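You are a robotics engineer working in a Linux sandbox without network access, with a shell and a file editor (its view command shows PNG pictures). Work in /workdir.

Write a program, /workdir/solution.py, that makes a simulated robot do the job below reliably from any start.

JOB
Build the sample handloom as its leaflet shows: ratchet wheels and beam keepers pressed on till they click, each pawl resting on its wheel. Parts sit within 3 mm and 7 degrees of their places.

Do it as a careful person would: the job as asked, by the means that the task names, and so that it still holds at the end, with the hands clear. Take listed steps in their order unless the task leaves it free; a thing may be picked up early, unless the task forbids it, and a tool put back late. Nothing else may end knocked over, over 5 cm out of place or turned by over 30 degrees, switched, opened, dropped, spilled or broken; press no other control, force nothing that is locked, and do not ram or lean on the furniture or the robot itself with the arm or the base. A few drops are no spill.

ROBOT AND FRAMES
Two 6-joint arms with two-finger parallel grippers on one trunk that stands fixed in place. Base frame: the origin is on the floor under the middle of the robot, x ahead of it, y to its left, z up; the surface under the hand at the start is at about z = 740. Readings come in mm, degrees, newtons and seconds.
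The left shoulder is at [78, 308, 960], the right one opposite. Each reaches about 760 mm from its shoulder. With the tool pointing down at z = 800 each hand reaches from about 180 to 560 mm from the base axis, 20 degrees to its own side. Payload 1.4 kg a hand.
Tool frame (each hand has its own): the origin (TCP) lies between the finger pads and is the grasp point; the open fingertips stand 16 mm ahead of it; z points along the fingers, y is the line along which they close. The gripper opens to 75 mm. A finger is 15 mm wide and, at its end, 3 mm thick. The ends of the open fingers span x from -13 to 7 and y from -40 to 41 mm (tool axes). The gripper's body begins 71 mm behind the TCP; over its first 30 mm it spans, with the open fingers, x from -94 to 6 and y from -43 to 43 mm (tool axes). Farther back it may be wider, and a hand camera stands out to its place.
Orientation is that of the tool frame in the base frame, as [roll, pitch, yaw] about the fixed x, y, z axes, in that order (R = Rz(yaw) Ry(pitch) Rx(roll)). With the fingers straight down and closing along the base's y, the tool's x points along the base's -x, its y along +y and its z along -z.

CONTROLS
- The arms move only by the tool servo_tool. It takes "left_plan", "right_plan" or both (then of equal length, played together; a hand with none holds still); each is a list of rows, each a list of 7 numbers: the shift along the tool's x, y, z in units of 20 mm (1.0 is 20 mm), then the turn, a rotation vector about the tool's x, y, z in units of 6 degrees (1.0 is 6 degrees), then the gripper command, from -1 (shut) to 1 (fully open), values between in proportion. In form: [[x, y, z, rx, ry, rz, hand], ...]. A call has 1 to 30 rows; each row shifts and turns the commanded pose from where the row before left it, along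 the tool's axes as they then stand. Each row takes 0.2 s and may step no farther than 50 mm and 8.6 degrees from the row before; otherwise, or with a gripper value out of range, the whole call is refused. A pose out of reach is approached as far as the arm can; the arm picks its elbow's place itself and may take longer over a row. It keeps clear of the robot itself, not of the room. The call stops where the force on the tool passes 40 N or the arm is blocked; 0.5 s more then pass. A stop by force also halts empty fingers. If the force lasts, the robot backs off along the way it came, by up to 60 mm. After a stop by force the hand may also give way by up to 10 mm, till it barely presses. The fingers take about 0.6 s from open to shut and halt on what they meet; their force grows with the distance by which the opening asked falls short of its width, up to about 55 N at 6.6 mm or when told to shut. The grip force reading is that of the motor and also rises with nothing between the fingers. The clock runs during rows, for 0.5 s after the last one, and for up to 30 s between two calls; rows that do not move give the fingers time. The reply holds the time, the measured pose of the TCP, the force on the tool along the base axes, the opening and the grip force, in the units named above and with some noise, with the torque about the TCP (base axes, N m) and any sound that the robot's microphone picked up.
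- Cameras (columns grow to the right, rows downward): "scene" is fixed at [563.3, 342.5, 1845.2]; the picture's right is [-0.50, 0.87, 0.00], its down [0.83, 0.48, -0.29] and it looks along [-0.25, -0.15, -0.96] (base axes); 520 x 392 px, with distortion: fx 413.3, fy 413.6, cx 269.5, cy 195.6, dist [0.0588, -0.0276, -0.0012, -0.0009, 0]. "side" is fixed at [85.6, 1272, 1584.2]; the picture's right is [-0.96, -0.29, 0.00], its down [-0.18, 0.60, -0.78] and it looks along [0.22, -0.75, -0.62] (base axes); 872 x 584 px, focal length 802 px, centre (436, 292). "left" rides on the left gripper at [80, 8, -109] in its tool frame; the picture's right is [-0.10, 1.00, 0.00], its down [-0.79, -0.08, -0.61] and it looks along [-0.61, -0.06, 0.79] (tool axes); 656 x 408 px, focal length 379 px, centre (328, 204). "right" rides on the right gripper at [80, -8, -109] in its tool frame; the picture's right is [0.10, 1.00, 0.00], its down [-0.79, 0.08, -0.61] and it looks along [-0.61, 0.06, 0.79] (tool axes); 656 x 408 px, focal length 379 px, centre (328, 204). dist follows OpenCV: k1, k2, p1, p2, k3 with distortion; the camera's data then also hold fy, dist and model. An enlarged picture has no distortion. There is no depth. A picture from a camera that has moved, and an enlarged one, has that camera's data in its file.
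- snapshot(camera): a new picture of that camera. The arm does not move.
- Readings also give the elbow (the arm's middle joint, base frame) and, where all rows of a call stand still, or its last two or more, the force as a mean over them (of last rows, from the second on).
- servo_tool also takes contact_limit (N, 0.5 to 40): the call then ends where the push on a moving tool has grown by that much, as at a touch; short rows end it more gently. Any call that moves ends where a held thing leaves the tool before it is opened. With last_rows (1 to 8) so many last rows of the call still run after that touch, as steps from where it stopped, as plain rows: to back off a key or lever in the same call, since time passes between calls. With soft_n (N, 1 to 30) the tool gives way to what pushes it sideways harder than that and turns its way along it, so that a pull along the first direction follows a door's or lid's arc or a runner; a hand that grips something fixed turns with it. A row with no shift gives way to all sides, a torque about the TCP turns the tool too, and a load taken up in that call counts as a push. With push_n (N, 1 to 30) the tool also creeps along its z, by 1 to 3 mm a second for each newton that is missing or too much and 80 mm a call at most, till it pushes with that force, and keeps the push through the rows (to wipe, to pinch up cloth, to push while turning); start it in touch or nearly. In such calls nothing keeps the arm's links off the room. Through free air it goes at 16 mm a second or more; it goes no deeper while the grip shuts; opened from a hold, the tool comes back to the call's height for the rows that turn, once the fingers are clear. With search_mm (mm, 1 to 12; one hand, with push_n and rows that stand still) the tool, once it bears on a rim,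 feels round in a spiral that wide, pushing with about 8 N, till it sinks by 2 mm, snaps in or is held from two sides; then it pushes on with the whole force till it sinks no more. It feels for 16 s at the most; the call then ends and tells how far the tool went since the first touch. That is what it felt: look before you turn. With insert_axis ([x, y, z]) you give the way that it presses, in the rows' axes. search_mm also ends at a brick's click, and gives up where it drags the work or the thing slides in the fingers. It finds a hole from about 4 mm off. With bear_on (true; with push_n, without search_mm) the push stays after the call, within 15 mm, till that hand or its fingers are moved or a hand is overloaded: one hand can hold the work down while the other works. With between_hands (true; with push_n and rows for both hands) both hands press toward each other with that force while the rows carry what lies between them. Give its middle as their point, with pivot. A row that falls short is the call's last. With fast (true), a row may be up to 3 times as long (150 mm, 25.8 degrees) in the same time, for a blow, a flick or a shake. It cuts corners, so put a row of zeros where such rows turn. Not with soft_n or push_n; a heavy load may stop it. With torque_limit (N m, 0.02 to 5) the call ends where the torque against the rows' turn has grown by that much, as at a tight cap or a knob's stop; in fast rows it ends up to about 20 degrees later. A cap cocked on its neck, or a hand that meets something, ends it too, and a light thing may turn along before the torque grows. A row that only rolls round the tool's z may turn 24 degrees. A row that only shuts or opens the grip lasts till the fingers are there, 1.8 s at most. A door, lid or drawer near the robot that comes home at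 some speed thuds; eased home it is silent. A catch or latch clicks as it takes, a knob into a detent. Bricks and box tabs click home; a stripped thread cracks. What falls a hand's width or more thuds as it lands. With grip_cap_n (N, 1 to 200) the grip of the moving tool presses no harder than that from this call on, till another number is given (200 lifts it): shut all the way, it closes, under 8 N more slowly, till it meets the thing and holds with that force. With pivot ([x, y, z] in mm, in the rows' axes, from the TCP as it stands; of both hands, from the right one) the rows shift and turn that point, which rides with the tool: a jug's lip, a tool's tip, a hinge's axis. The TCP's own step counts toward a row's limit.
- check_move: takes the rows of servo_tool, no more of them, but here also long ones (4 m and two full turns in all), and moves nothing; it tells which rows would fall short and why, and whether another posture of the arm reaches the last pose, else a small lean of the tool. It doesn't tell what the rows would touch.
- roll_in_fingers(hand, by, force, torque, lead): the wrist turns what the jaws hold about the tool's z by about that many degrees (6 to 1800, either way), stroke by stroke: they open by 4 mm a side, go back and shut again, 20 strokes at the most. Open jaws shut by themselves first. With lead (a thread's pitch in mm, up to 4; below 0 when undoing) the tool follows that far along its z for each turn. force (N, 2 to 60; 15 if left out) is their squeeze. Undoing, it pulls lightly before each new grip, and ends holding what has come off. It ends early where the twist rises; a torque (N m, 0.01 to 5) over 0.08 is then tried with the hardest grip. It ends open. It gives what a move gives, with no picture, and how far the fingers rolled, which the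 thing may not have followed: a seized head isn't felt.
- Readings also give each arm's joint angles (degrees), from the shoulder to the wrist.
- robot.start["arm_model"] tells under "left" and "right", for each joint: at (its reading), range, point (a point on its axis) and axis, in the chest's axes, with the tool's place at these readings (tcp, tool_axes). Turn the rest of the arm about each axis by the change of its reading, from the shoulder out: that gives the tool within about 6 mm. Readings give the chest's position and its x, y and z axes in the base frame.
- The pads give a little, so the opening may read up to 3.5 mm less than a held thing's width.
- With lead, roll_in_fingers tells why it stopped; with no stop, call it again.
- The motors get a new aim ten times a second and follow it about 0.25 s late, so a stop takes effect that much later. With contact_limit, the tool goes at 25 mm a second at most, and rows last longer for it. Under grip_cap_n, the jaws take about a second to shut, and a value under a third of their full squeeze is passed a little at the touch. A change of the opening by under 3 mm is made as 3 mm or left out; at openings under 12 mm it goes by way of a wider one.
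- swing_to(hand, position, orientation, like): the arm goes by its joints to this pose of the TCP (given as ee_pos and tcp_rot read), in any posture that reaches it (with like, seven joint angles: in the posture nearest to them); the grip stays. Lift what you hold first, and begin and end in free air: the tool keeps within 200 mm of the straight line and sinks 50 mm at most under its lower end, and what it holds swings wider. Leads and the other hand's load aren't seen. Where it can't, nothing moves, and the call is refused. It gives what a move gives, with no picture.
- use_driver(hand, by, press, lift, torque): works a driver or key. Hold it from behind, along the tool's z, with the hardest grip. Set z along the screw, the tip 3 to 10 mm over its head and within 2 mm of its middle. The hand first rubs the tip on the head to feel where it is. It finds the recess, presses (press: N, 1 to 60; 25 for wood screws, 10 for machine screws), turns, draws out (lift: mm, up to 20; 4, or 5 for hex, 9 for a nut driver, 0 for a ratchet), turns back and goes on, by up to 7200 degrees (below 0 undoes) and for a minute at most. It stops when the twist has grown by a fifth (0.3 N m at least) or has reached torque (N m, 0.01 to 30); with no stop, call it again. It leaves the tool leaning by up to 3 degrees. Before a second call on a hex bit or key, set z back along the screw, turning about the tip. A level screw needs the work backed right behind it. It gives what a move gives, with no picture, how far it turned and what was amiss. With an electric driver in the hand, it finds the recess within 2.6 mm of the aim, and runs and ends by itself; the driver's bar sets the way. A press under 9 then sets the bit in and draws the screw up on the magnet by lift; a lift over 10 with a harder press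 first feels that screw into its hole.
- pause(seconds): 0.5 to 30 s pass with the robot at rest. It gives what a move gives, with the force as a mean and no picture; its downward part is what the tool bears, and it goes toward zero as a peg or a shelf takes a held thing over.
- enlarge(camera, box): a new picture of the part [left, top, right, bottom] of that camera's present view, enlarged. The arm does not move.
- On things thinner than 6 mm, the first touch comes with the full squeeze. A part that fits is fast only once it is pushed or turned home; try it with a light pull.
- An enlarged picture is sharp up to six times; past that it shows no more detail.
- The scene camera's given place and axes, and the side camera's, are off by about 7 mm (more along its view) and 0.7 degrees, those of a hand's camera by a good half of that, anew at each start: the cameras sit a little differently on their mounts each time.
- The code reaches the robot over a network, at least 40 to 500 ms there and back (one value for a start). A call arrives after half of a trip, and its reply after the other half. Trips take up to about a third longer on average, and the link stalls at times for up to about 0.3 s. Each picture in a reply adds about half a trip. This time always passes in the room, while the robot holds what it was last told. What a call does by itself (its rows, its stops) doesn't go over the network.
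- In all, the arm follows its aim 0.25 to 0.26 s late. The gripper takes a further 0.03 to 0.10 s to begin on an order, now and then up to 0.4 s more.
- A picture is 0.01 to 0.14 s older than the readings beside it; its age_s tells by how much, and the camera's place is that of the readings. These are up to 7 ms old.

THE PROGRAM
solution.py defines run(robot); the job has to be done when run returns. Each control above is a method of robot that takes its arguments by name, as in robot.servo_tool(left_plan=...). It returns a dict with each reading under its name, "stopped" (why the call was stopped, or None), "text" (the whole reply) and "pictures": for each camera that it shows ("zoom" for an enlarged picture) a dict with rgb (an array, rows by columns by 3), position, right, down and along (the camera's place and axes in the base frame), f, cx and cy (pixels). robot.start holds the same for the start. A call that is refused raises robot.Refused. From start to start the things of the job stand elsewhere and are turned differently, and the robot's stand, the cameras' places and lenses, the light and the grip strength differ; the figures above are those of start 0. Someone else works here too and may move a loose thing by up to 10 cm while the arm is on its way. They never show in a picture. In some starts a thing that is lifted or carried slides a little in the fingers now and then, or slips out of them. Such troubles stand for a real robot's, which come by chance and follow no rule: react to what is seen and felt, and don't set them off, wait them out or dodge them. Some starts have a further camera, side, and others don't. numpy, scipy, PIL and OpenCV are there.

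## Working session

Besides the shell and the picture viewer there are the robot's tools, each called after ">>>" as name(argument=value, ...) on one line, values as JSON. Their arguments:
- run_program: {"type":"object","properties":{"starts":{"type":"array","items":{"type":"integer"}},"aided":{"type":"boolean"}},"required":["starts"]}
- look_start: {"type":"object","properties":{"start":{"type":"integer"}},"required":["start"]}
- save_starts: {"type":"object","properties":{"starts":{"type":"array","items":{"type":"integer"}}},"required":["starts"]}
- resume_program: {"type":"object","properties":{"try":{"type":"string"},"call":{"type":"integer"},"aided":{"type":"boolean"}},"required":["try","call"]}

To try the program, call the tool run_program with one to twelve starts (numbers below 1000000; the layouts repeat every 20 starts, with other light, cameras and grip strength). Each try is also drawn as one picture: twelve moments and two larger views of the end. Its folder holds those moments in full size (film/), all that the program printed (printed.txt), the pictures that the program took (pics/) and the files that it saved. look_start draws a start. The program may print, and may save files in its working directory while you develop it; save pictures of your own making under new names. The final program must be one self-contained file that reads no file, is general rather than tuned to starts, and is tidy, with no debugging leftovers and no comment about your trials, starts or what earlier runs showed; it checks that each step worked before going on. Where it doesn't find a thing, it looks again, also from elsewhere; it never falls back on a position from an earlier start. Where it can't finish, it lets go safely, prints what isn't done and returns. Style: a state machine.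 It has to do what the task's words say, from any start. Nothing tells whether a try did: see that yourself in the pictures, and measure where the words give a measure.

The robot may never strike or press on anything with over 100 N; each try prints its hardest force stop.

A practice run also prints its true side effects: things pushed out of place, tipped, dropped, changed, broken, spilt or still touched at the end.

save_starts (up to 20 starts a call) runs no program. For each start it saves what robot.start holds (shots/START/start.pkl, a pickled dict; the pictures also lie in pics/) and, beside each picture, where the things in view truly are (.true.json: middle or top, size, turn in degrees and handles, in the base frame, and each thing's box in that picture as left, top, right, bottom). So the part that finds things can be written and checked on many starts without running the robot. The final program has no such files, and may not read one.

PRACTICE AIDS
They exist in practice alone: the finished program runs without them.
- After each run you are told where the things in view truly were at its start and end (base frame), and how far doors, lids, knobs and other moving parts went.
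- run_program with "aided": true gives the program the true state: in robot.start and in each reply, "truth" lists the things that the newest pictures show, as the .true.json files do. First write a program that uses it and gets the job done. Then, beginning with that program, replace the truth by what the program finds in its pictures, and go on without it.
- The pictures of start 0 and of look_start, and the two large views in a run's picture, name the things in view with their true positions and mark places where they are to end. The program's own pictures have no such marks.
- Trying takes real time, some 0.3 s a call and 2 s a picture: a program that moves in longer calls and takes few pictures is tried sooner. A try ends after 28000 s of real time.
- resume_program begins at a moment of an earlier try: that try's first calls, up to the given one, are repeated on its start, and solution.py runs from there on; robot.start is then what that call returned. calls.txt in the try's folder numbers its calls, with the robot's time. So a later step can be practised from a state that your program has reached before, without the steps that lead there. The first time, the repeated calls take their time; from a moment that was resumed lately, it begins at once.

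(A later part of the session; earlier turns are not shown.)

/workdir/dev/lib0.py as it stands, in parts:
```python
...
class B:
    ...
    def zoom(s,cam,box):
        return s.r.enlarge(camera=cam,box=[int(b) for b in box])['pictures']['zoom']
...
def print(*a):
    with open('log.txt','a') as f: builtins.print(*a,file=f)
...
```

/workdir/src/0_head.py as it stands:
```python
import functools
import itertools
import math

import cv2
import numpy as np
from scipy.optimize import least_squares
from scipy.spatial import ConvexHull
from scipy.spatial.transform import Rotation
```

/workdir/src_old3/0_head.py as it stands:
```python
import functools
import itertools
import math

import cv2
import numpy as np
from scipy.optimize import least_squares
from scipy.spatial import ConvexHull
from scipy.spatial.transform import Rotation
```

```bash
cd /workdir && cat src/h_build.py
```

```text
# ---------------------------------------------------------------- putting a part in

class Insertion:
    """Leads the part in an arm's hand to its seat. Places are told as U, V and the way left to go.

    The arm is too soft to hit a narrow guide at once. So the part lands leaning and a little aside, with its low
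    edge over the opening, and is swept across under a light press till that edge meets the guide's wall."""

    LIGHT, FIRM, PUSH = 3.5, 8.0, 4.5
    HOVER, ASTRAY, ATTEMPTS = 8.0, 7.0, 8

    def __init__(self, world, arm, fitting, seat):
        self.world, self.arm, self.fitting, self.seat, self.part = world, arm, fitting, seat, arm.load
        self.nose = fitting.nose * fitting.way @ seat[:3, :3]
        self.guides = [t for t, T in world.built.items() if gaps(self.part.shape, t.shape, (inv(T) @ seat)[None])[0] < 1.5]
        self.signs, self.steep, self.leaning, self.shift = np.ones(2), 1.0, np.zeros(2, bool), np.zeros(3)

    @property
    def seated(self):
        return shifted(self.world.base.T @ self.seat, self.shift)

    @property
    def frame(self):
        way = self.fitting.way
        return pose(apply(self.seated, self.nose), self.world.base.T[:3, :3] @ np.column_stack([X, np.cross(X, way), -way]))

    @property
    def spot(self):
        return -self.fitting.aside * self.signs * self.leaning

    def tool(self, across, left):
        """The tool's pose for the part at a place, with its present lean."""
        u, v = np.radians(self.fitting.slant * self.signs * self.leaning * self.steep)
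        return self.frame @ pose((*across, left), rot((-v, u, 0))) @ inv(self.frame) @ self.seated @ inv(self.arm.grip)

    def where(self, tool=None):
        return apply(inv(self.frame) @ (self.arm.tool if tool is None else tool) @ self.arm.grip, self.nose)

    def compliance(self):
        axes = self.frame[:3, :3]
        return axes.T @ self.arm.compliance(apply(self.frame, self.where())) @ axes

    def lag(self, press):
        """How far the aim has to lie beyond the part to press it with so many newtons."""
        return 2.5 + press / np.linalg.inv(self.compliance())[2, 2]

    def lead(self, across, left):
        self.arm.slide(self.tool(across, left), step=2.5)

    def bear(self, press, push=(0, 0), across=None):
        """Presses the part along its way and pushes it across, in newtons."""
        at = self.where()
        across = at[:2] if across is None else across
        self.arm.bear(self.tool(across, at[2]), [(apply(self.frame, at), self.frame[:3, :3] @ (*push, -press))])

    def leans(self):
        """The ways of leaning the part, as signs and steepness, the roomiest first."""
        fitting, mover, options = self.fitting, self.world.mover(self.arm), []
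        self.leaning = np.ones(2, bool)
        for steep, *signs in itertools.product((1.0, 0.5), *[(-1, 1) if slant > 0 else (-1,) for slant in fitting.slant]):
            self.signs, self.steep = np.array(signs), steep
            qs = self.arm.joints(np.array([self.tool(self.spot * share, fitting.entry + 5) for share in (0, 1)]))
            if np.isfinite(strain(qs)).all():
                options.append(((strain(qs) + cramped(mover.room(qs, 8.0) + 3)).sum() - 7 * steep, signs, steep))
        if not options:
            raise Setback('there is no room to lean the part')
        return [(np.array(signs), steep) for cost, signs, steep in sorted(options) if cost <= min(options)[0] + 3]

    def measure(self):
        """Looks how the part and its guides stand to each other."""
        world, mouth = self.world, apply(self.frame, (0, 0, self.fitting.entry))
        if world.look(self.arm, starts=24, close=self.part).support[self.part] < 0.35:
            raise Setback(f'the {self.part.name} is not in the fingers as it was')
        shifts = [apply(t.T @ inv(world.base.T @ world.built[t]), mouth) - mouth for t in self.guides]
        self.shift = np.mean(shifts or [np.zeros(3)], 0)

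    def hover(self):
        """Brings the part before its guide as the cameras see it."""
        self.leaning, left = np.ones(2, bool), self.fitting.entry + self.HOVER
        self.arm.settle(self.tool(self.spot, left + 3), 2.0)
        self.measure()
        self.arm.settle(self.tool(self.spot, left), 1.5)

    def descend(self, press):
        """Moves the part on till it stalls under a press, steering it while it is free. Tells how far it has to go."""
        fitting, at, aim = self.fitting, self.where(), self.where(self.arm.aimed)
        start, across, left = at[2], aim[:2], aim[2]
        while at[2] > fitting.stop:
            self.leaning &= at[2] > fitting.levels - 4
            if at[2] < start - 5:
                press = self.FIRM if at[2] < min(fitting.rims) - 4 else self.LIGHT
            lag, most = at[2] - left, self.lag(press)
            if lag > max(most - 1.5, 4):
                break
            if lag < 3.5:
                across = self.spot + np.clip(across + 0.6 * (self.spot - at[:2]) - self.spot, -3, 3)
                left -= np.clip(min(abs(left - level) for level in (*fitting.rims, fitting.short)) / 2, 3, 12)
            else:
                left = max(left - 8, at[2] - max(most, 5.5))
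            self.lead(across, left)
            at = self.where()
        return at[2]

    def sweep(self, axis, sign, beyond):
        """Pushes the part across till it sinks or stays at least so far beyond its middle, and sets it upright."""
        way, softness, give = np.eye(2)[axis] * sign, self.compliance()[axis, axis], self.fitting.give[axis]
        start = at = self.where()
        for offset in np.arange(5, 40, 4):
            before = at
            self.bear(self.LIGHT, offset / softness * way, start[:2])
            at = self.where()
            stays = at[:2] @ way > beyond + give and (at - before)[:2] @ way < 1.5
            hard = offset - (at - start)[:2] @ way > min(self.PUSH * softness, 22)
            if at[2] < start[2] - 3.5 or stays or hard or at[:2] @ way > self.ASTRAY + give - 2:
                break
        self.leaning[axis] = False
        self.lead(at[:2] + way, at[2] - self.lag(self.LIGHT))

    def attempt(self):
        """Lands the part and sweeps it over each rim that stops it. Tells whether it got home."""
        fitting = self.fitting
        queues = {rim: [(axes[k:], sign, beyond) for sign, beyond in ((1, 0.5), (-1, -1), (1, 2.5)) for k in range(len(axes))]
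                  for rim, axes in fitting.rims.items()}
        self.hover()
        left = self.descend(self.LIGHT)
        while (np.abs(self.where()[:2]) < self.ASTRAY + fitting.give).all():
            if left < fitting.short + (5 if fitting.clicks and not fitting.short else 2.5):
                return True
            rim = min(queues, key=lambda level: abs(level - left))
            if not queues[rim] or left > rim + 9:
                break
            axes, sign, beyond = queues[rim].pop(0)
            self.leaning[list(axes)] = sign > 0 and left > rim - 2.5
            self.sweep(axes[0], sign * self.signs[axes[0]], beyond)
            left = self.descend(self.FIRM)
        return False

    def back_off(self):
        self.bear(0)
        self.lead(self.where()[:2], self.fitting.entry + self.HOVER)

    def go_home(self):
        for self.signs, self.steep in itertools.islice(itertools.cycle(self.leans()), self.ATTEMPTS):
            if self.attempt():
                return
            self.back_off()
        raise Setback(f'the {self.part.name} does not go in')

    def trim(self):
        """Sets a part right by eye that nothing stalls at its seat."""
        for _ in range(4):
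            self.measure()
            left = self.where()[2]
            if -0.5 < left < 1.5:
                break
            self.arm.slide(shifted(self.arm.aimed, (0.5 - left) * self.frame[:3, 2]), step=2.5)

    def ease(self):
        """Takes the strain off the arm, so that it does not spring when the fingers open."""
        self.leaning[:] = False
        self.bear(0 if self.fitting.short else 2, across=self.where()[:2] * (self.fitting.give == 0))


class Press:
    """Presses a keeper home with the tips of the shut fingers. Points and turns are in the base's frame."""

    OPENING, MOST = 0.0, 27

    def __init__(self, world, seat):
        self.world, self.foothold, options = world, self.aim_at(seat), []
        for self.arm, self.R in itertools.product(world.arms, self.stances()):
            tool = self.tool(self.foothold, self.OPENING)
            qs = self.arm.joints(np.array([shifted(tool, 8 * Z), tool @ pose(-Planner.BACK * Z)]))
            if np.isfinite(strain(qs)).all():
                aims = np.array([self.arm.strained(tool, self.pushes(tool, force)) for force in (0, self.MOST)])
                cost = strain(np.clip([*qs, aims[1]], LOWEST + 1, HIGHEST - 1)).mean() + np.abs(aims[1] - qs[0]).max() / 8
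                options.append((cost + 8 * (1 + self.R[2, 2]), self.arm, self.R, qs, aims))
        options = [(cost + cramped(min(*Mover(arm, world.things, self.OPENING).room(qs, 8.0),
                                       *Mover.guard(arm, aims, self.OPENING) + 8)), arm, R)
                   for cost, arm, R, qs, aims in sorted(options, key=lambda option: option[0])[:60]]
        cost, self.arm, self.R = min(options, key=lambda option: option[0], default=(np.inf, None, None))
        if not np.isfinite(cost):
            raise Setback('there is no room to press the part home')

    @staticmethod
    def aim_at(seat):
        return seat[:3, 3] + 13 * Z

    @staticmethod
    def stances():
        return [turn(Y, a) @ turn(X, b) @ turn(Z, yaw) @ DOWN
                for a in range(-40, 41, 20) for b in range(-40, 41, 20) for yaw in range(0, 360, 45)]

    def tip(self, opening):
        """The point of the tool that bears down."""
        return TIP - np.clip(60 * self.R[2] * (1, 1, 0), (-5.5, -2, 0), (5.5, 2, 0))

    def tool(self, point, opening):
        return self.world.base.T @ pose(point - self.R @ self.tip(opening), self.R)

    def pushes(self, tool, force):
        return [(apply(tool, self.tip(self.arm.opening)), -force * Z)]

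    def where(self):
        return apply(inv(self.world.base.T) @ self.arm.tool, self.tip(self.arm.opening))

    def anchor(self):
        return np.r_[self.foothold[:2], self.where()[2]]

    def bear(self, force):
        tool = self.tool(self.anchor(), self.arm.opening)
        self.arm.bear(tool, self.pushes(tool, force))

    def land(self):
        arm, world = self.arm, self.world
        if not world.other(arm).watching:
            world.park(world.other(arm))
        arm.jaws(self.OPENING)
        world.reach(arm, self.tool(self.foothold, self.OPENING) @ pose(-30 * Z))
        world.look(arm, starts=24)
        arm.settle(self.tool(self.foothold + 8 * Z, self.OPENING))
        arm.slide(self.tool(self.foothold - 3 * Z, self.OPENING), step=2.0)

    def step(self, force):
        """Presses with a force, and tells whether the fingers are still where they belong."""
        self.bear(force)
        return self.where()[2] > self.foothold[2] - 14

    def leave(self):
        self.arm.slide(self.arm.aimed @ pose(-Planner.BACK * Z), step=5.0)

    def run(self):
        """Presses ever harder till the part clicks, and tells whether it did."""
        self.land()
        self.arm.clicked = False
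        for force in range(3, self.MOST + 1, 2):
            if not self.step(force) or self.arm.clicked:
                break
        for force in np.arange(force - 6, -6, -6).clip(0):
            self.bear(force)
        self.leave()
        return self.arm.clicked


class Clamp(Press):
    """Presses a wheel home: one fingertip leans on the beam's core, and the other one squeezes the wheel on.

    The beam lies loose, so it is that fingertip's friction that holds it against the push, and its load keeps the
    loom from sliding."""

    OPENING = 62.0

    @staticmethod
    def aim_at(seat):
        return np.array([seat[0, 3], -65, 55.6])

    @staticmethod
    def stances():
        return [turn(Y, lean) @ turn(X, 11) @ turn(Z, yaw) @ DOWN for lean in range(-40, 41, 10) for yaw in (0, 180)]

    def tip(self, opening):
        return TIP + np.sign(self.R[1, 1]) * opening / 2 * Y

    def pushes(self, tool, force):
        inner = self.tip(self.arm.opening)
        return [(apply(tool, inner), -(force + 7) * Z), (apply(tool, inner * (1, -1, 1)), force * self.world.base.T[:3, 1])]

    def anchor(self):
        return np.r_[self.foothold[0], self.where()[1:]]

    def land(self):
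        super().land()
        for opening in (54, 47, 42):
            self.bear(0)
            self.arm.jaws(opening)

    def step(self, force):
        self.bear(force)
        self.arm.jaws(0, squeeze=2 + 0.7 * force)
        return self.arm.opening > 24

    def leave(self):
        """Opened wide, the inner finger would push the beam out of the wheel again."""
        self.arm.jaws(self.arm.opening + 3, squeeze=3)
        super().leave()


# ---------------------------------------------------------------- the job

class Builder:
    """The state machine: each state does one thing, checks it, and returns the next state."""

    def __init__(self, robot):
        self.world = World(robot)
        self.steps = leaflet_steps()
        self.place, self.legs, self.giving, self.insertion = None, [], None, None

    def run(self, state):
        while state:
            state = state()

    @property
    def part(self):
        return self.place.part

    def rise(self):
        for arm in self.world.arms:
            self.world.travel(arm, np.r_[arm.q[0], arm.parked[1:5], arm.q[5]])
            self.world.park(arm)
        return self.survey

    def survey(self):
        self.world.survey()
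        return self.calibrate

    def calibrate(self):
        for arm in self.world.arms:
            self.world.calibrate(arm)
            self.world.park(arm)
        return self.lay_out

    def lay_out(self):
        base = self.world.base
        if base.T[:2, 1] @ (1, 0.6) < 0:
            base.T = base.T @ spun(Z, 180)
        return self.choose

    def choose(self):
        self.place = next((p for step in self.steps for p in step if not p.done), None)
        if not self.place:
            return None
        self.place.part = next(t for t in self.world.named(self.place.kind) if t not in self.world.built)
        return self.plan

    def plan(self):
        world = self.world
        held = next((leg for leg in self.legs if leg.arm.load), None)
        if held:
            held.tool = inv(held.arm.grip)
        _, self.legs = Planner(world.arms, world.things, self.part, self.place, world.base.T).plan(held)
        if not self.legs:
            raise Setback(f'no way to bring the {self.part.name} to its place')
        if not held:
            return self.spot
        return {Leg.PLACE: self.carry, Leg.PASS: self.offer, Leg.PUT_DOWN: self.put_down}[self.legs[0].ending]

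    def spot(self):
        """Brings the open hand before the part and looks where exactly that is."""
        world, leg, part = self.world, self.legs[0], self.part
        arm, offered = leg.arm, world.other(leg.arm).load
        if not offered:
            world.park(world.other(arm))
        before = leg.tool @ pose(-Planner.BACK * Z)
        arm.jaws(OPEN if world.mover(arm, OPEN).room([arm.joints(part.T @ before)])[0] > 5 else leg.opening)
        world.reach(arm, part.T @ before)
        for _ in range(3):
            middle = apply(part.T, part.shape.middle)
            play = Freedom([part], middle, 0.8, 1.5) if offered else Freedom([part], middle, (2.5, 2.5, 0.7), (1, 1, 3))
            fit = world.look(arm, [part], [play], 24)
            if fit.support[part] < 0.35:
                raise Setback(f'the {part.name} is not where it was')
            if apart(arm.tool, part.T @ before)[0] < 4:
                return self.grasp
            arm.settle(part.T @ before, 2.0)
        raise Setback(f'the hand does not get to the {part.name}')

    def grasp(self):
        world, leg, part = self.world, self.legs[0], self.part
        arm, goal = leg.arm, part.T @ leg.tool
        arm.jaws(leg.opening)
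        arm.settle(goal @ pose(-18 * Z), 1.5)
        arm.settle(goal)
        arm.jaws(0)
        if not -5 < arm.opening - leg.width < 2.5:
            raise Setback(f'the fingers missed the {part.name}')
        giver = world.other(arm)
        arm.take(part, inv(leg.tool))
        if giver.load:
            giver.let_go(self.giving.opening)
        else:
            arm.slide(shifted(arm.aimed, Planner.LIFT * Z), step=8.0)
        arm.carry()
        return self.weigh

    def weigh(self):
        """Looks how the part sits in the fingers."""
        self.world.look(self.legs[0].arm, starts=24)
        return self.plan

    def offer(self):
        leg = self.legs[0]
        self.world.reach(leg.arm, leg.end @ leg.tool)
        self.world.look(leg.arm)
        self.giving = self.legs.pop(0)
        return self.spot

    def put_down(self):
        world, leg, part = self.world, self.legs[0], self.part
        arm = leg.arm
        world.park(world.other(arm))
        world.reach(arm, shifted(leg.end, Planner.LIFT * Z) @ leg.tool)
        world.look(arm)
        arm.settle(shifted(leg.end, 8 * Z) @ inv(arm.grip))
        arm.slide(shifted(arm.aimed, -14 * Z), step=3.0)
        arm.slide(shifted(arm.tool, -2 * Z), step=5.0)
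        arm.let_go(leg.opening)
        part.holder = min(world.holders, key=lambda t: t.shape.depth(apply(inv(t.T), [part.T[:3, 3]]))[0])
        return self.plan

    def carry(self):
        world, leg = self.world, self.legs[0]
        self.insertion = Insertion(world, leg.arm, self.place.fitting, inv(world.base.T) @ leg.end)
        world.park(world.other(leg.arm))
        world.reach(leg.arm, self.insertion.tool((0, 0), self.place.fitting.entry + Planner.STAND_OFF))
        world.look(leg.arm, starts=24)
        mouth = apply(self.insertion.frame, (0, 0, self.place.fitting.entry))
        world.watch(world.other(leg.arm), mouth, [self.part, *(self.insertion.guides or [world.base])])
        return self.insert

    def insert(self):
        insertion = self.insertion
        insertion.arm.clicked = False
        insertion.go_home()
        if insertion.fitting.stop > 0:
            insertion.trim()
        else:
            insertion.ease()
        return self.release

    def release(self):
        leg = self.legs.pop(0)
        leg.arm.let_go(leg.opening)
        seat = pose(self.insertion.seat[:3, 3], self.place.droop @ self.insertion.seat[:3, :3])
        self.world.built[self.part], self.part.T, self.part.holder = seat, self.world.base.T @ seat, self.world.base
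        return self.press if self.place.fitting.clicks and not leg.arm.clicked else self.check

    def press(self):
        for _ in range(3):
            if (Clamp if self.part.name == 'wheel' else Press)(self.world, self.world.built[self.part]).run():
                return self.check
        raise Setback(f'the {self.part.name} does not click')

    def check(self):
        world, part, arm = self.world, self.part, self.insertion.arm
        fit = world.look(arm, [part], [Freedom([part], part.T[:3, 3], 1.5, 2)], 24, close=part)
        distance, turned = apart(part.T, world.base.T @ world.built[part])
        if fit.support[part] < 0.35 or distance > 3.5 or turned > (6 if part.name != 'wheel' else 25):
            raise Setback(f'the {part.name} is not in its place')
        self.place.done = True
        return self.choose


def run(robot):
    builder = Builder(robot)
    builder.run(builder.rise)
```

```bash
cd /workdir && cat dev/mk.py dev/debug.py dev/envd.py dev/env.py dev/plan1.py dev/sum.sh dev/lg.sh dev/ins.sh dev/fv.py dev/zv.py dev/aims.py
```

```text
# mk.py [final] [resume=RUN:CALL] [stop=expr] [exp=file]
import sys,glob,re,base64,json,os,cv2
a=dict((x.split('=',1)+[1])[:2] for x in sys.argv[1:])
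src='\n\n'.join(open(f).read().strip('\n')+'\n' for f in sorted(glob.glob('/workdir/src/*.py')))
if 'final' not in a:
    b=src[src.index('class Builder'):]
    states=sorted(set(re.findall(r'self\.(\w+)\b(?!\(|\.|\[)',' '.join(re.findall(r'return .*',b))))&set(re.findall(r'def (\w+)\(self\)',b))|{'rise'})
    head='\nSTATES=%r\nSTOP=%s\nEXPERIMENT=None\nRESUME=None\n'%(states,'lambda s,name:'+a['stop'] if 'stop' in a else None)
    if 'resume' in a:
        run,call=a['resume'].split(':'); d=glob.glob('/workdir/runs/%s*'%run)[0]
        f=sorted(glob.glob(d+'/state%04d_*.pk'%int(call.split('_')[0])),key=os.path.getmtime); f=[x for x in f if '_' not in call or x.endswith(call.split('_',1)[1]+'.pk')][0]
        start=d.split('start')[-1]; cams={}
        for c in('scene','left','right'):
            g=[x for x in sorted(glob.glob('/workdir/runs/*_start%s/pics/000_%s.json'%(start,c)))][0]
            j=json.load(open(g)); j['rgb']=cv2.imread(g[:-4]+'png').shape; cams[c]=j
        head+='RESUME=%r\nCAMS=%r\n'%(base64.b64encode(open(f,'rb').read()),cams); print('resume',os.path.basename(d),os.path.basename(f))
    src+=head+open('/workdir/dev/debug.py').read()
    if 'exp' in a: src+='\n'+open(a['exp']).read()
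compile(src,'s','exec'); open(a.get('out','/workdir/solution.py'),'w').write(src); print(len(src.split('\n')),'lines')

# ================================================================ DEV ONLY
import pickle, io, os, time, builtins, traceback, base64, zlib
np.set_printoptions(precision=1, suppress=True, linewidth=200)
_SH = dict(SHAPES); _SH.update(F0=FINGERS[0], F1=FINGERS[1], PALM=PALM, HAND=HAND, L0=LINKS[0], L1=LINKS[1], L2=LINKS[2], TRUNK=TRUNK, SHO=SHOULDERS)
_ID = {id(v): k for k, v in _SH.items()}
class D: n = 0; robot = None; t0 = time.time(); k = 0; builder = None; clock = 0; live = False; pic = 0
def log(*a):
    if not D.live: return builtins.print(*a)
    with open('log.txt', 'a') as f: builtins.print(D.n, *a, file=f)
class _P(pickle.Pickler):
    def persistent_id(s, o):
        if id(o) in _ID: return 'S' + _ID[id(o)]
        if isinstance(o, Spy): return 'robot'
        if isinstance(o, type) and globals().get(o.__name__) is o: return 'C' + o.__name__
class _U(pickle.Unpickler):
    def persistent_load(s, k): return D.robot if k == 'robot' else _SH[k[1:]] if k[0] == 'S' else globals()[k[1:]]
def dumps(o):
    b = io.BytesIO(); _P(b, 2).dump(o); return zlib.compress(b.getvalue())
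def loads(b): return _U(io.BytesIO(zlib.decompress(b))).load()
def _slim(r): return {k: v for k, v in r.items() if k not in ('pictures', 'arm_model', 'truth')}
class Spy:
    def __init__(s, r): s.r = r; s.start = r.start; s.Refused = r.Refused; s.truth = r.start.get('truth')
    def __getattr__(s, name):
        f = getattr(s.r, name)
        def call(**kw):
            D.n += 1
            r = f(**kw)
            if r.get('truth'): s.truth = r['truth']
            if r.get('pictures'): D.pic = D.n; open('piclist.txt', 'a').write('%d\n' % D.n)
            D.clock = r.get('clock', D.clock)
            t = r.get('text', '')
            if r.get('stopped'): log('   STOPPED', r['stopped'])
            odd = [l for l in t.split('\n') if not l.startswith(('left_', 'right_', 'chest', 'left j', 'right j', 'clock'))]
            if odd and name == 'servo_tool': log('   TEXT', odd, {k: v for k, v in r.items() if not k.startswith(('left', 'right', 'chest', 'clock', 'text', 'pictures', 'truth'))})
            with open('calls.pk', 'ab') as o: pickle.dump((D.n, name, kw, _slim(r)), o)
            return r
        return call
_read = Arm.read
def _read2(s, r): _read(s, _slim(r))
Arm.read = _read2
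def overlay(fit, view, gamma=.7):
    im = np.ascontiguousarray((255 * (view.rgb[:, :, ::-1] / 255) ** gamma).astype(np.uint8))
    for m in fit.marks:
        if m.view is view:
            for p, t in zip(m.pixels, m.trust): cv2.circle(im, tuple(int(round(c * 16)) for c in p), 14, (0, 255, 0) if t > .55 else (0, 0, 255), -1, cv2.LINE_AA, 4)
    return im
_fit = Fit.__init__
def _fit2(s, views, things, scene, freedoms, *a, **k):
    before = {t: t.T for t in list(things) + list(views)}; t0 = time.time()
    _fit(s, views, things, scene, freedoms, *a, **k)
    def mv(t):
        p = apply(before[t], t.shape.middle) if isinstance(t, Thing) else before[t][:3, 3]
        d = untwist(t.T @ inv(before[t]), p); return '%s %.1f' % (d[:3], np.degrees(np.linalg.norm(d[3:])))
    D.k += 1; own = [f.members[0] for f in freedoms if len(f.members) == 1 and f.basis.shape[1] == 6]
    log('   fit', D.k, 'sc %.0f' % s.score, 'cam', mv(views[0]), '|', ' | '.join('%s %.2f/%d %s' % (t.name, s.support[t], s.count[t], mv(t) if i < 2 or t in own else '') for i, t in enumerate([t for t in things if s.count[t] or t in own])), '%.1fs' % (time.time() - t0))
    if D.live:
        for i, v in enumerate(views[::-1][:3 if len(views) < 4 and D.n > 33 else 1]): cv2.imwrite('f%04d_%d.jpg' % (D.k, D.pic - i), overlay(s, v), [1, 80])
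    D.fit = s
Fit.__init__ = _fit2
_play = Arm.play
def _play2(s, qs, **k):
    ok = _play(s, qs, **k)
    if D.live:
        with open('joints.pk', 'ab') as o: pickle.dump((D.n, s.name, np.array(qs), s.q, s.force, k), o)
    return ok
Arm.play = _play2
_look = World.look
def _look2(s, *a, **k):
    if D.live: open('look%04d.pk' % (D.n + 1), 'wb').write(dumps((s, a, k)))
    return _look(s, *a, **k)
World.look = _look2
def _wrap(name):
    f = getattr(Builder, name)
    def state(s, *a, **k):
        if D.live:
            open('state%04d_%s.pk' % (D.n, name), 'wb').write(dumps((s, name, D.n, D.k)))
            log('==', name, getattr(getattr(s, 'place', None), 'kind', ''), 'clock %.0f real %.0f' % (D.clock, time.time() - D.t0))
            if STOP and STOP(s, name): raise KeyboardInterrupt
        try: return f(s, *a, **k)
        except Setback as e: log('   SETBACK', e); raise
        finally:
            if name == 'check' and s.part in s.world.built:
                w = s.world; log('   placed', *('%.1f' % v for v in apart(s.part.T, w.base.T @ w.built[s.part])))
                log('   play', ' '.join('%s%s' % (t.name[:4], (inv(w.base.T) @ t.T)[:3, 3] - T[:3, 3]) for t, T in w.built.items() if D.fit.count.get(t, 0) > 30))
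    state.__name__ = name
    setattr(Builder, name, state)
import re as _re, inspect as _in
for _n in STATES: _wrap(_n)
def run(robot):
    D.robot = Spy(robot); D.live = True; D.t0 = time.time()
    try:
        if RESUME:
            b, name, D.n, D.k = loads(base64.b64decode(RESUME))
            D.robot.start = dict(robot.start, pictures={c: dict(p, rgb=np.zeros(p['rgb'], np.uint8)) for c, p in CAMS.items()})
            for old, new in zip(sum(b.steps, []), sum(leaflet_steps(), [])): old.fitting, old.T, old.droop = new.fitting, new.T, new.droop
            for a in b.world.arms: a.__dict__.setdefault('squeeze', 200)
            if getattr(b, 'insertion', None) and b.place: b.insertion.fitting = b.place.fitting
        else:
            b, name = Builder(D.robot), 'rise'
        D.builder = b
        if EXPERIMENT: EXPERIMENT(b, name)
        else: b.run(getattr(b, name))
    except KeyboardInterrupt: log('stopped on purpose')
    except Exception: log(traceback.format_exc()); builtins.print(traceback.format_exc()[-100:])
    log('END clock %.0f real %.0f' % (D.clock, time.time() - D.t0))
def true_of(name,near):
    ts=[t for t in (D.robot.truth or []) if name in t['name']]
    return min(ts,key=lambda t:np.linalg.norm(np.array(t['centre'])-near)) if ts else None
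def show(I,tag='',truth=False):
    a=I.arm; R=inv(I.frame)@a.tool@a.grip@inv(I.seated)@I.frame; t=''
    if truth:
        a.robot.snapshot(camera=a.name); t=true_of(a.load.name.split()[-1],a.load.T[:3,3]); t=t and (t['centre'],t['foot_top_z'],t['yaw'],t['tilt'])
    log(tag,'at',I.where(),'tilt',np.degrees(rotvec(R)),'F',a.force@I.frame[:3,:3],t)
def extra(a): return [l for l in a.reply['text'].split('\n') if not l.startswith(('left_','right_','chest','left j','right j'))]

def _trace(name):
    f = getattr(Insertion, name)
    def g(s, *a, **k):
        r = f(s, *a, **k)
        if name == 'lead': show(s, '      L')
        elif name == 'bear': show(s, '      B%.0f%s' % (a[0], np.array(a[1]) if len(a) > 1 else ''))
        elif name == 'measure': show(s, '    measure shift %s' % s.shift)
        elif name == 'hover': show(s, '    hover %s' % s.signs)
        elif name == 'attempt': log('    ATTEMPT', s.part.name, r)
        return r
    setattr(Insertion, name, g)
for _n in ('lead', 'bear', 'hover', 'measure', 'attempt'): _trace(_n)
_cb = Press.bear
def _cb2(s, f):
    _cb(s, f); a = s.arm
    log('      C%d' % f, 'tip', s.where() - s.foothold, 'open', a.opening, 'F', a.force @ s.world.base.T[:3, :3], 'off %.0f %.1f' % apart(a.tool, a.aimed), a.clicked)
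Press.bear = _cb2
exec(open('/workdir/dev/env.py').read())
STATES=[];STOP=None
exec(compile(open('/workdir/dev/debug.py').read(),'debug','exec'))
def undist(p):
    Km=np.array([[p['f'],0,p['cx']-.5],[0,p.get('fy',p['f']),p['cy']-.5],[0,0,1]])
    q=dict(p); q['rgb']=cv2.undistort(p['rgb'],Km,np.array(p.get('dist',[0]*5)),None,K(p)); return q
def rundir(r): return glob.glob('/workdir/runs/%s*'%r)[0]
class Replay:
    "hands back the recorded pictures from call n on"
    def __init__(s,run,n=0):
        s.d=rundir(run); s.n=n; s.start={'pictures':{c:loadpic(None,sorted(glob.glob('/workdir/runs/*_start%s/pics/000_%s.png'%(s.d.split('start')[-1],c)))[0]) for c in('scene','left','right')}}
    def _next(s):
        ns=[int(x) for x in open(s.d+'/piclist.txt')]; fs=sorted([f for f in glob.glob(s.d+'/pics/*.png') if not os.path.basename(f).startswith('000_')],key=lambda f:int(os.path.basename(f).split('_')[0]))
        i=[k for k,n in enumerate(ns) if n>s.n][0]; s.n=ns[i]; f=fs[i-len(ns)]
        return {'pictures':{f.split('_')[-1][:-4]:loadpic(None,f)}}
    def snapshot(s,**k): return s._next()
    def enlarge(s,**k): return s._next()
def state(run,n):
    D.robot=Replay(run,n); f=sorted(glob.glob(rundir(run)+'/state%04d_*.pk'%n),key=os.path.getmtime)[0]; return loads(open(f,'rb').read())[0]
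def relook(run,n):
    D.robot=Replay(run,n-1); return loads(open(rundir(run)+'/look%04d.pk'%n,'rb').read())
def calls(run):
    out=[];f=open(rundir(run)+'/calls.pk','rb')
    try:
        while 1: out.append(pickle.load(f))
    except EOFError: return out
def stream(run,name):
    out=[];f=open(rundir(run)+'/'+name,'rb')
    try:
        while 1: out.append(pickle.load(f))
    except EOFError: return out
import re,json,glob,pickle,sys,time,os
os.environ.setdefault('OPENBLAS_NUM_THREADS','1')
exec(open('/workdir/dev/meas.py').read())
for _f in sorted(glob.glob('/workdir/src/[b-y]_*.py')): exec(compile(open(_f).read(),_f,'exec'))
_s=open('/workdir/dev/pm.py').read(); exec(_s[_s.index('def draw'):_s.index('def layout')])
def kit(base,lt,rt):
    W=[Thing('base',SHAPES['base'],flat(base[0],base[1],762,base[2]))]
    for n,p in(('frame tray',lt),('fittings tray',rt)):
        T=flat(p[0],p[1],740,p[2]); W.append(Thing(n,SHAPES[n],T)); W+=[Thing(k,SHAPES[k],T@P) for k,P in PACKING[n]]
    return W
def truth(s):
    seen={}
    for f in glob.glob(f'/workdir/shots/{s%20}/pics/*.true.json'):
        for t in json.load(open(f))['things']: seen[(t['name'],tuple(t['centre']))]=t
    return list(seen.values())
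def true_kit(s):
    T=truth(s); g=lambda n:[t for t in T if t['name']==n][0]; f=lambda n,o=0:g(n)['centre'][:2]+[g(n)['yaw']+o]
    return kit(f('loom base'),f('plain loom side'),f('sample shuttle',90))
def read_pose(r,h): return pose(r[h+'_ee_pos'],Rotation.from_euler('xyz',r[h+'_tcp_rot'],degrees=True).as_matrix())
class FakeRobot:
    def __init__(s,n=0): s.start=pickle.load(open(f'/workdir/shots/{n}/start.pkl','rb'))
def hulls(view,things,im=None,col=(0,255,0),gamma=.6):
    if im is None: im=np.ascontiguousarray((255*(view.rgb[:,:,::-1]/255)**gamma).astype(np.uint8))
    for t in things:
        for s in t.shape.solids:
            u,d=view.project(apply(t.T,s.corners))
            if d.min()>20: cv2.polylines(im,[(cv2.convexHull(u.astype(np.float32))*4).astype(np.int32)],True,col,1,cv2.LINE_AA,2)
    return im
exec(open('dev/env.py').read())
def world(s):
    R=FakeRobot(s); arms=[Arm(R,n) for n in('left','right')]; W=true_kit(s)
    W+=[Thing('table',SHAPES['table'],flat(0,0,740)),Thing('trunk',TRUNK,pose()),Thing('sh',SHOULDERS,pose()),Thing('leaflet',SHAPES['leaflet'],flat(W[0].T[0,3]+210,W[0].T[1,3],740))]
    return arms,W
if __name__=='__main__':
  for s in map(int,sys.argv[1:]):
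    for flip in(0,180):
        arms,W=world(s); base=W[0].T@spun(Z,flip); out=[];t0=time.time(); used=[]
        for step in leaflet_steps():
            for pl in step:
                part=[t for t in W if t.name==pl.kind and t not in used][0]; used.append(part)
                c,legs=Planner(arms,W,part,pl,base).plan()
                out.append('%s %s%.0f'%(pl.kind[:3],''.join(l.arm.name[0].upper()+'_'*(l.ending=='put down') for l in legs),c))
                part.T=base@pl.T
        print(s,'%4d'%heading(base),'|'.join(out),'%.0fs'%(time.time()-t0),flush=True)
#!/bin/bash
for d in /workdir/runs/$1_start*; do echo "-- ${d##*start}: $(grep -E 'ATTEMPT|placed|SETB|STOPP|Error' $d/log.txt | sed -E 's/ +/ /g; s/ATTEMPT //; s/(\.[0-9])[0-9]+/\1/g; s/ True/+/; s/ False/-/; s/^[0-9]+ placed/=/; s/ (side|beam)//' | cut -c1-90 | tr '\n' ';' | sed 's/;=/=/g' | cut -c1-${2:-700})"; done
#!/bin/bash
# lg.sh RUN FROMCALL [TOCALL] [width]
d=$(ls -d /workdir/runs/$1* | head -1); awk -v a=${2:-0} -v b=${3:-99999} '($1+0>=a && $1+0<=b) || $1!~/^[0-9]+$/' $d/log.txt | cut -c1-${4:-200}
#!/bin/bash
dev/lg.sh $1 $2 $3 170 | grep -E " at \[|== insert|TEXT|STOP|SETB|ATTEMPT|placed" | sed 's/  */ /g; s/\[ /[/g; s/ \]/]/g; s/\.\([] ]\)/\1/g; s/ at / /; s/ tilt / t/; s/F \[/F[/'
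# fv.py RUN COLS WIDTH callnumbers... : fit overlays, hand pictures turned upright
import sys,glob,cv2,numpy as np,os
d=glob.glob('/workdir/runs/%s*'%sys.argv[1])[0]; cols,w=int(sys.argv[2]),int(sys.argv[3]); ims=[]
for n in sys.argv[4:]:
    f=sorted(glob.glob(d+'/f*_%s.jpg'%n))[-1]; im=cv2.imread(f)
    if im.shape[1]==656: im=im[::-1,::-1]
    im=cv2.resize(im,(w,w*im.shape[0]//im.shape[1]),interpolation=cv2.INTER_AREA if w<im.shape[1] else cv2.INTER_CUBIC); cv2.putText(im,n,(3,16),0,.6,(0,255,255),2); ims.append(im)
H=max(i.shape[0] for i in ims); ims=[np.pad(i,((0,H-i.shape[0]),(0,0),(0,0))) for i in ims]
while len(ims)%cols: ims.append(np.zeros_like(ims[0]))
cv2.imwrite('/workdir/v/a.png',np.vstack([np.hstack(ims[i:i+cols]) for i in range(0,len(ims),cols)]))
# zv.py RUN COLS WIDTH [glob] : montage of z_*.jpg
import sys,glob,cv2,numpy as np,os
d=glob.glob('/workdir/runs/%s*'%sys.argv[1])[0]; cols,w=int(sys.argv[2]),int(sys.argv[3]); ims=[]
for f in sorted(glob.glob(d+'/z_%s.jpg'%(sys.argv[4] if len(sys.argv)>4 else '*'))):
    im=cv2.imread(f)
    if 'scene' not in f: im=im[::-1,::-1]
    im=cv2.resize(im,(w,w*im.shape[0]//im.shape[1]),interpolation=cv2.INTER_AREA); cv2.putText(im,os.path.basename(f)[2:-4],(3,16),0,.6,(0,255,255),2); ims.append(im)
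H=max(i.shape[0] for i in ims); ims=[np.pad(i,((0,H-i.shape[0]),(0,0),(0,0))) for i in ims]
while len(ims)%cols: ims.append(np.zeros_like(ims[0]))
cv2.imwrite('/workdir/v/a.png',np.vstack([np.hstack(ims[i:i+cols]) for i in range(0,len(ims),cols)]))
# aims.py RUN CALL : prints a prelude for experiments that resume between states
exec(open('/workdir/dev/envd.py').read())
J=stream(sys.argv[1],'joints.pk'); n=int(sys.argv[2]); C=calls(sys.argv[1])
A={j[1]:j[2][-1].round(4).tolist() for j in J if j[0]<=n}
K={k[:-5]:(v[-1][-1]+1)*37.5 for c in C if c[0]<=n for k,v in c[2].items() if k.endswith('_plan')}
print('''def sync(b):
    D.n=%d
    for x in b.world.arms: x.read(D.robot.start); x.aim=np.array(%r.get(x.name,x.aim)); x.asked=%r.get(x.name,x.asked)
def zz(w,tag,p,size=60,arms=None):
    for a in arms or w.arms:
        v=w.zoomed(a.name,a.tool@a.mount,p,size); cv2.imwrite('z_%%s_%%s.jpg'%%(tag,a.name),(255*(v.rgb[:,:,::-1]/255)**.7).astype(np.uint8))'''%(n,A,K))
```

```bash
cd /workdir && ls runs | tr '\n' ' '; echo; ls runs/005_start1 runs/005_start1/pics | head -40 | tr '\n' ' '; echo; ls runs/009_start1 2>/dev/null | head -30 | tr '\n' ' '; echo; cat dev/surv.py; sed -n 1,23p dev/meas.py; du -sh runs; df -h . | tail -1
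```

```text
002_start1 003_start1 004_start1 005_start0 005_start10 005_start13 005_start4 006_start0 007_start0 008_start0 009_start0 009_start11 009_start8 010_start10 011_start10 012_start10 013_start10 014_start10 015_start10 016_start10 017_start0 017_start10 017_start3 017_start4 018_start0 018_start1 018_start10 018_start13 018_start15 018_start3 018_start4 018_start5 019_start0 019_start10 019_start13 019_start15 019_start3 019_start4 020_start0 021_start0 022_start0 023_start0 024_start0 025_start0 026_start0 027_start0 028_start0 029_start0 030_start0 031_start0 032_start0 033_start0 034_start0 035_start0 036_start0 037_start0 


exec(open('dev/envd.py').read())
log=lambda *a:0
ims=[]
for s in range(20):
    R=FakeRobot(s); w=World(R); p=R.start['pictures']['scene']; v=View(undist(p),camT(p)); W=true_kit(s); out=[]; t0=time.time()
    for name, yaws in (('fittings tray', range(0, 360, 8)), ('base', range(0, 180, 8)),('frame tray', range(0, 360, 8)), ('leaflet', range(-48, 49, 8))):
        try:
            w.find_big(v,name,yaws); T=w.named(name)[0].T; tr=[t for t in W if t.name==name]
            e=(T[:2,3]-tr[0].T[:2,3],(heading(T)-heading(tr[0].T)+90)%180-90 if name=='base' else heading(T)-heading(tr[0].T)) if tr else (T[:2,3]-w.base.T[:2,3],heading(T))
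            out.append('%4d %4d %4d'%(*e[0],e[1]))
        except Setback as e: out.append('      --      ')
    print(s,' | '.join(out),'%.1f'%(time.time()-t0),flush=True)
    ims.append(hulls(v,w.holders+w.named('leaflet'),gamma=1))
grid(ims,5,w=390)
import json,glob,pickle,sys
exec(open('/workdir/src/0_head.py').read()); exec(open('/workdir/src/a_geom.py').read())
np.set_printoptions(precision=2,suppress=True,linewidth=170)
def loadpic(run,n):
    f=glob.glob('/workdir/runs/%s*/pics/%03d_*.png'%(run,n))[0] if not isinstance(n,str) else n
    j=json.load(open(f[:-4]+'.json')); j['rgb']=cv2.imread(f)[:,:,::-1].copy(); return j
def camT(j):
    R=np.array([j['right'],j['down'],j['along']]).T; u,_,vt=np.linalg.svd(R); return pose(j['position'],u@vt)
def K(j): return np.array([[j['f'],0,j['cx']-0.5],[0,j['f'],j['cy']-0.5],[0,0,1]])
def pnp(j,obj,img):
    ok,r,t=cv2.solvePnP(np.array(obj,float),np.array(img,float),K(j),None,flags=cv2.SOLVEPNP_SQPNP)
    r,t=cv2.solvePnPRefineLM(np.array(obj,float),np.array(img,float),K(j),None,r,t)
    return pose(t.ravel(),rot(r.ravel()))
def rect(j,Tco,org,u,v,w,h,s=4,grid=10):
    org,u,v=map(np.array,(org,u,v))
    A=K(j)@np.column_stack([Tco[:3,:3]@u/s,Tco[:3,:3]@v/s,apply(Tco,org)])
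    im=cv2.warpPerspective(j['rgb'][:,:,::-1],A,(int(w*s),int(h*s)),flags=cv2.INTER_CUBIC|cv2.WARP_INVERSE_MAP)
    o=im.copy()
    for x in range(0,int(w)+1,grid):
        cv2.line(o,(x*s,0),(x*s,int(h*s)),(0,255,0),1); cv2.putText(im,'%d'%(org@u+x),(x*s,10),0,0.33,(255,255,255),1) if x%(2*grid)==0 else 0
    for y in range(0,int(h)+1,grid):
        cv2.line(o,(0,y*s),(int(w*s),y*s),(0,255,0),1); cv2.putText(im,'%d'%(org@v+y),(0,y*s),0,0.33,(255,255,255),1)
    return cv2.addWeighted(im,.75,o,.25,0)
1.2G	runs
/dev/vda        252G  2.7G   79G   4% /ls: cannot access 'runs/005_start1': No such file or directory
ls: cannot access 'runs/005_start1/pics': No such file or directory
```

```bash
cd /workdir && ls runs/018_start1/ | head -30 | tr '\n' ' '; echo; ls runs/018_start1/pics | head -14 | tr '\n' ' '; echo; ls runs/009_start8/pics | head -14| tr '\n' ' '; head -5 runs/018_start1/piclist.txt; python3 - <<'E'
import cv2,glob,numpy as np
ims=[]
for r in ('018_start1','019_start0','009_start8','009_start11'):
    fs=sorted(glob.glob('/workdir/runs/%s/pics/*zoom.png'%r)); print(fs[:5]); ims.append(cv2.imread(fs[1]))
print([i.shape for i in ims])
cv2.imwrite('/workdir/v/a.png',np.vstack([np.hstack(ims[:2]),np.hstack(ims[2:])]))
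E
```

```text
calls.pk calls.txt f0001_5.jpg f0002_5.jpg f0003_5.jpg f0004_5.jpg f0005_5.jpg f0006_5.jpg f0007_5.jpg f0008_5.jpg f0009_5.jpg f0010_5.jpg f0011_5.jpg f0012_5.jpg f0013_5.jpg f0014_5.jpg f0015_5.jpg f0016_5.jpg f0017_8.jpg f0018_10.jpg f0019_10.jpg f0020_12.jpg f0021_12.jpg f0022_14.jpg f0023_14.jpg f0024_16.jpg f0025_16.jpg f0026_18.jpg f0027_18.jpg f0028_20.jpg 
000_left.json 000_left.png 000_right.json 000_right.png 000_scene.json 000_scene.png 000_side.json 000_side.png 006_zoom.json 006_zoom.png 007_zoom.json 007_zoom.png 009_zoom.json 009_zoom.png 
000_left.json 000_left.png 000_right.json 000_right.png 000_scene.json 000_scene.png 000_side.json 000_side.png 006_zoom.json 006_zoom.png 5
6
7
8
10
['/workdir/runs/018_start1/pics/006_zoom.png', '/workdir/runs/018_start1/pics/007_zoom.png', '/workdir/runs/018_start1/pics/009_zoom.png', '/workdir/runs/018_start1/pics/010_zoom.png', '/workdir/runs/018_start1/pics/067_zoom.png']
['/workdir/runs/019_start0/pics/006_zoom.png', '/workdir/runs/019_start0/pics/007_zoom.png', '/workdir/runs/019_start0/pics/009_zoom.png', '/workdir/runs/019_start0/pics/010_zoom.png', '/workdir/runs/019_start0/pics/072_zoom.png']
['/workdir/runs/009_start8/pics/006_zoom.png']Traceback (most recent call last):
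  File "<stdin>", line 4, in <module>
IndexError: list index out of range
```

View /workdir/v/a.png

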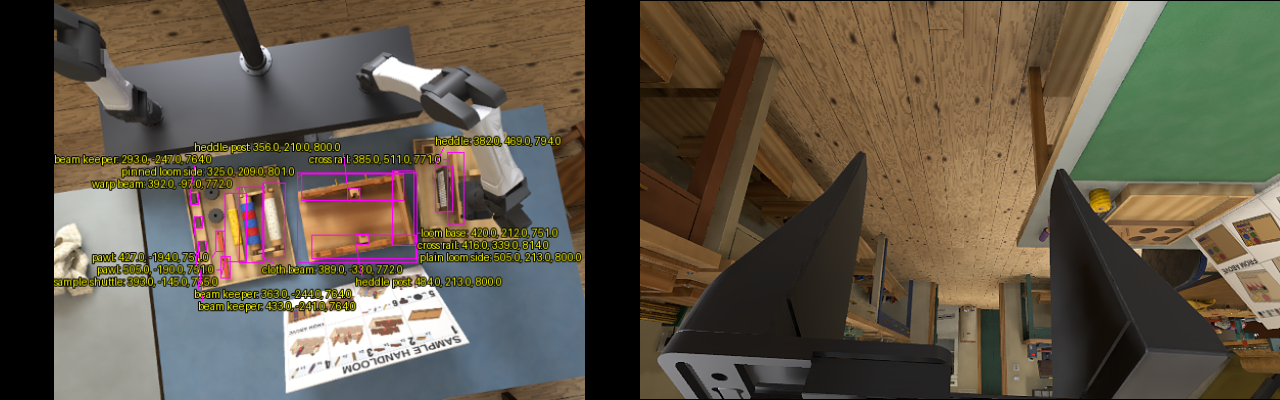

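```bash
cd /workdir && python3 - <<'E'
import cv2,glob,numpy as np
ims=[]
for r in ('018_start1','019_start0','018_start5','019_start13'):
    fs=sorted(glob.glob('/workdir/runs/%s/pics/*zoom.png'%r)); ims.append(cv2.imread(fs[1]))
print([i.shape for i in ims])
cv2.imwrite('/workdir/v/a.png',np.vstack([np.hstack(ims[:2]),np.hstack(ims[2:])]))
E
ls runs/018_start1/state00* runs/019_start0/state00[0-3]*
```

```text
[(392, 520, 3), (392, 520, 3), (392, 520, 3), (392, 520, 3)]
runs/018_start1/state0000_rise.pk
runs/018_start1/state0004_survey.pk
runs/018_start1/state0008_calibrate.pk
runs/018_start1/state0034_choose.pk
runs/018_start1/state0034_lay_out.pk
runs/018_start1/state0034_plan.pk
runs/018_start1/state0034_spot.pk
runs/018_start1/state0037_grasp.pk
runs/018_start1/state0044_weigh.pk
runs/018_start1/state0045_carry.pk
runs/018_start1/state0045_plan.pk
runs/018_start1/state0048_insert.pk
runs/019_start0/state0000_rise.pk
runs/019_start0/state0004_survey.pk
runs/019_start0/state0008_calibrate.pk
runs/019_start0/state0030_choose.pk
runs/019_start0/state0030_lay_out.pk
runs/019_start0/state0030_plan.pk
runs/019_start0/state0030_spot.pk
runs/019_start0/state0036_grasp.pk
```

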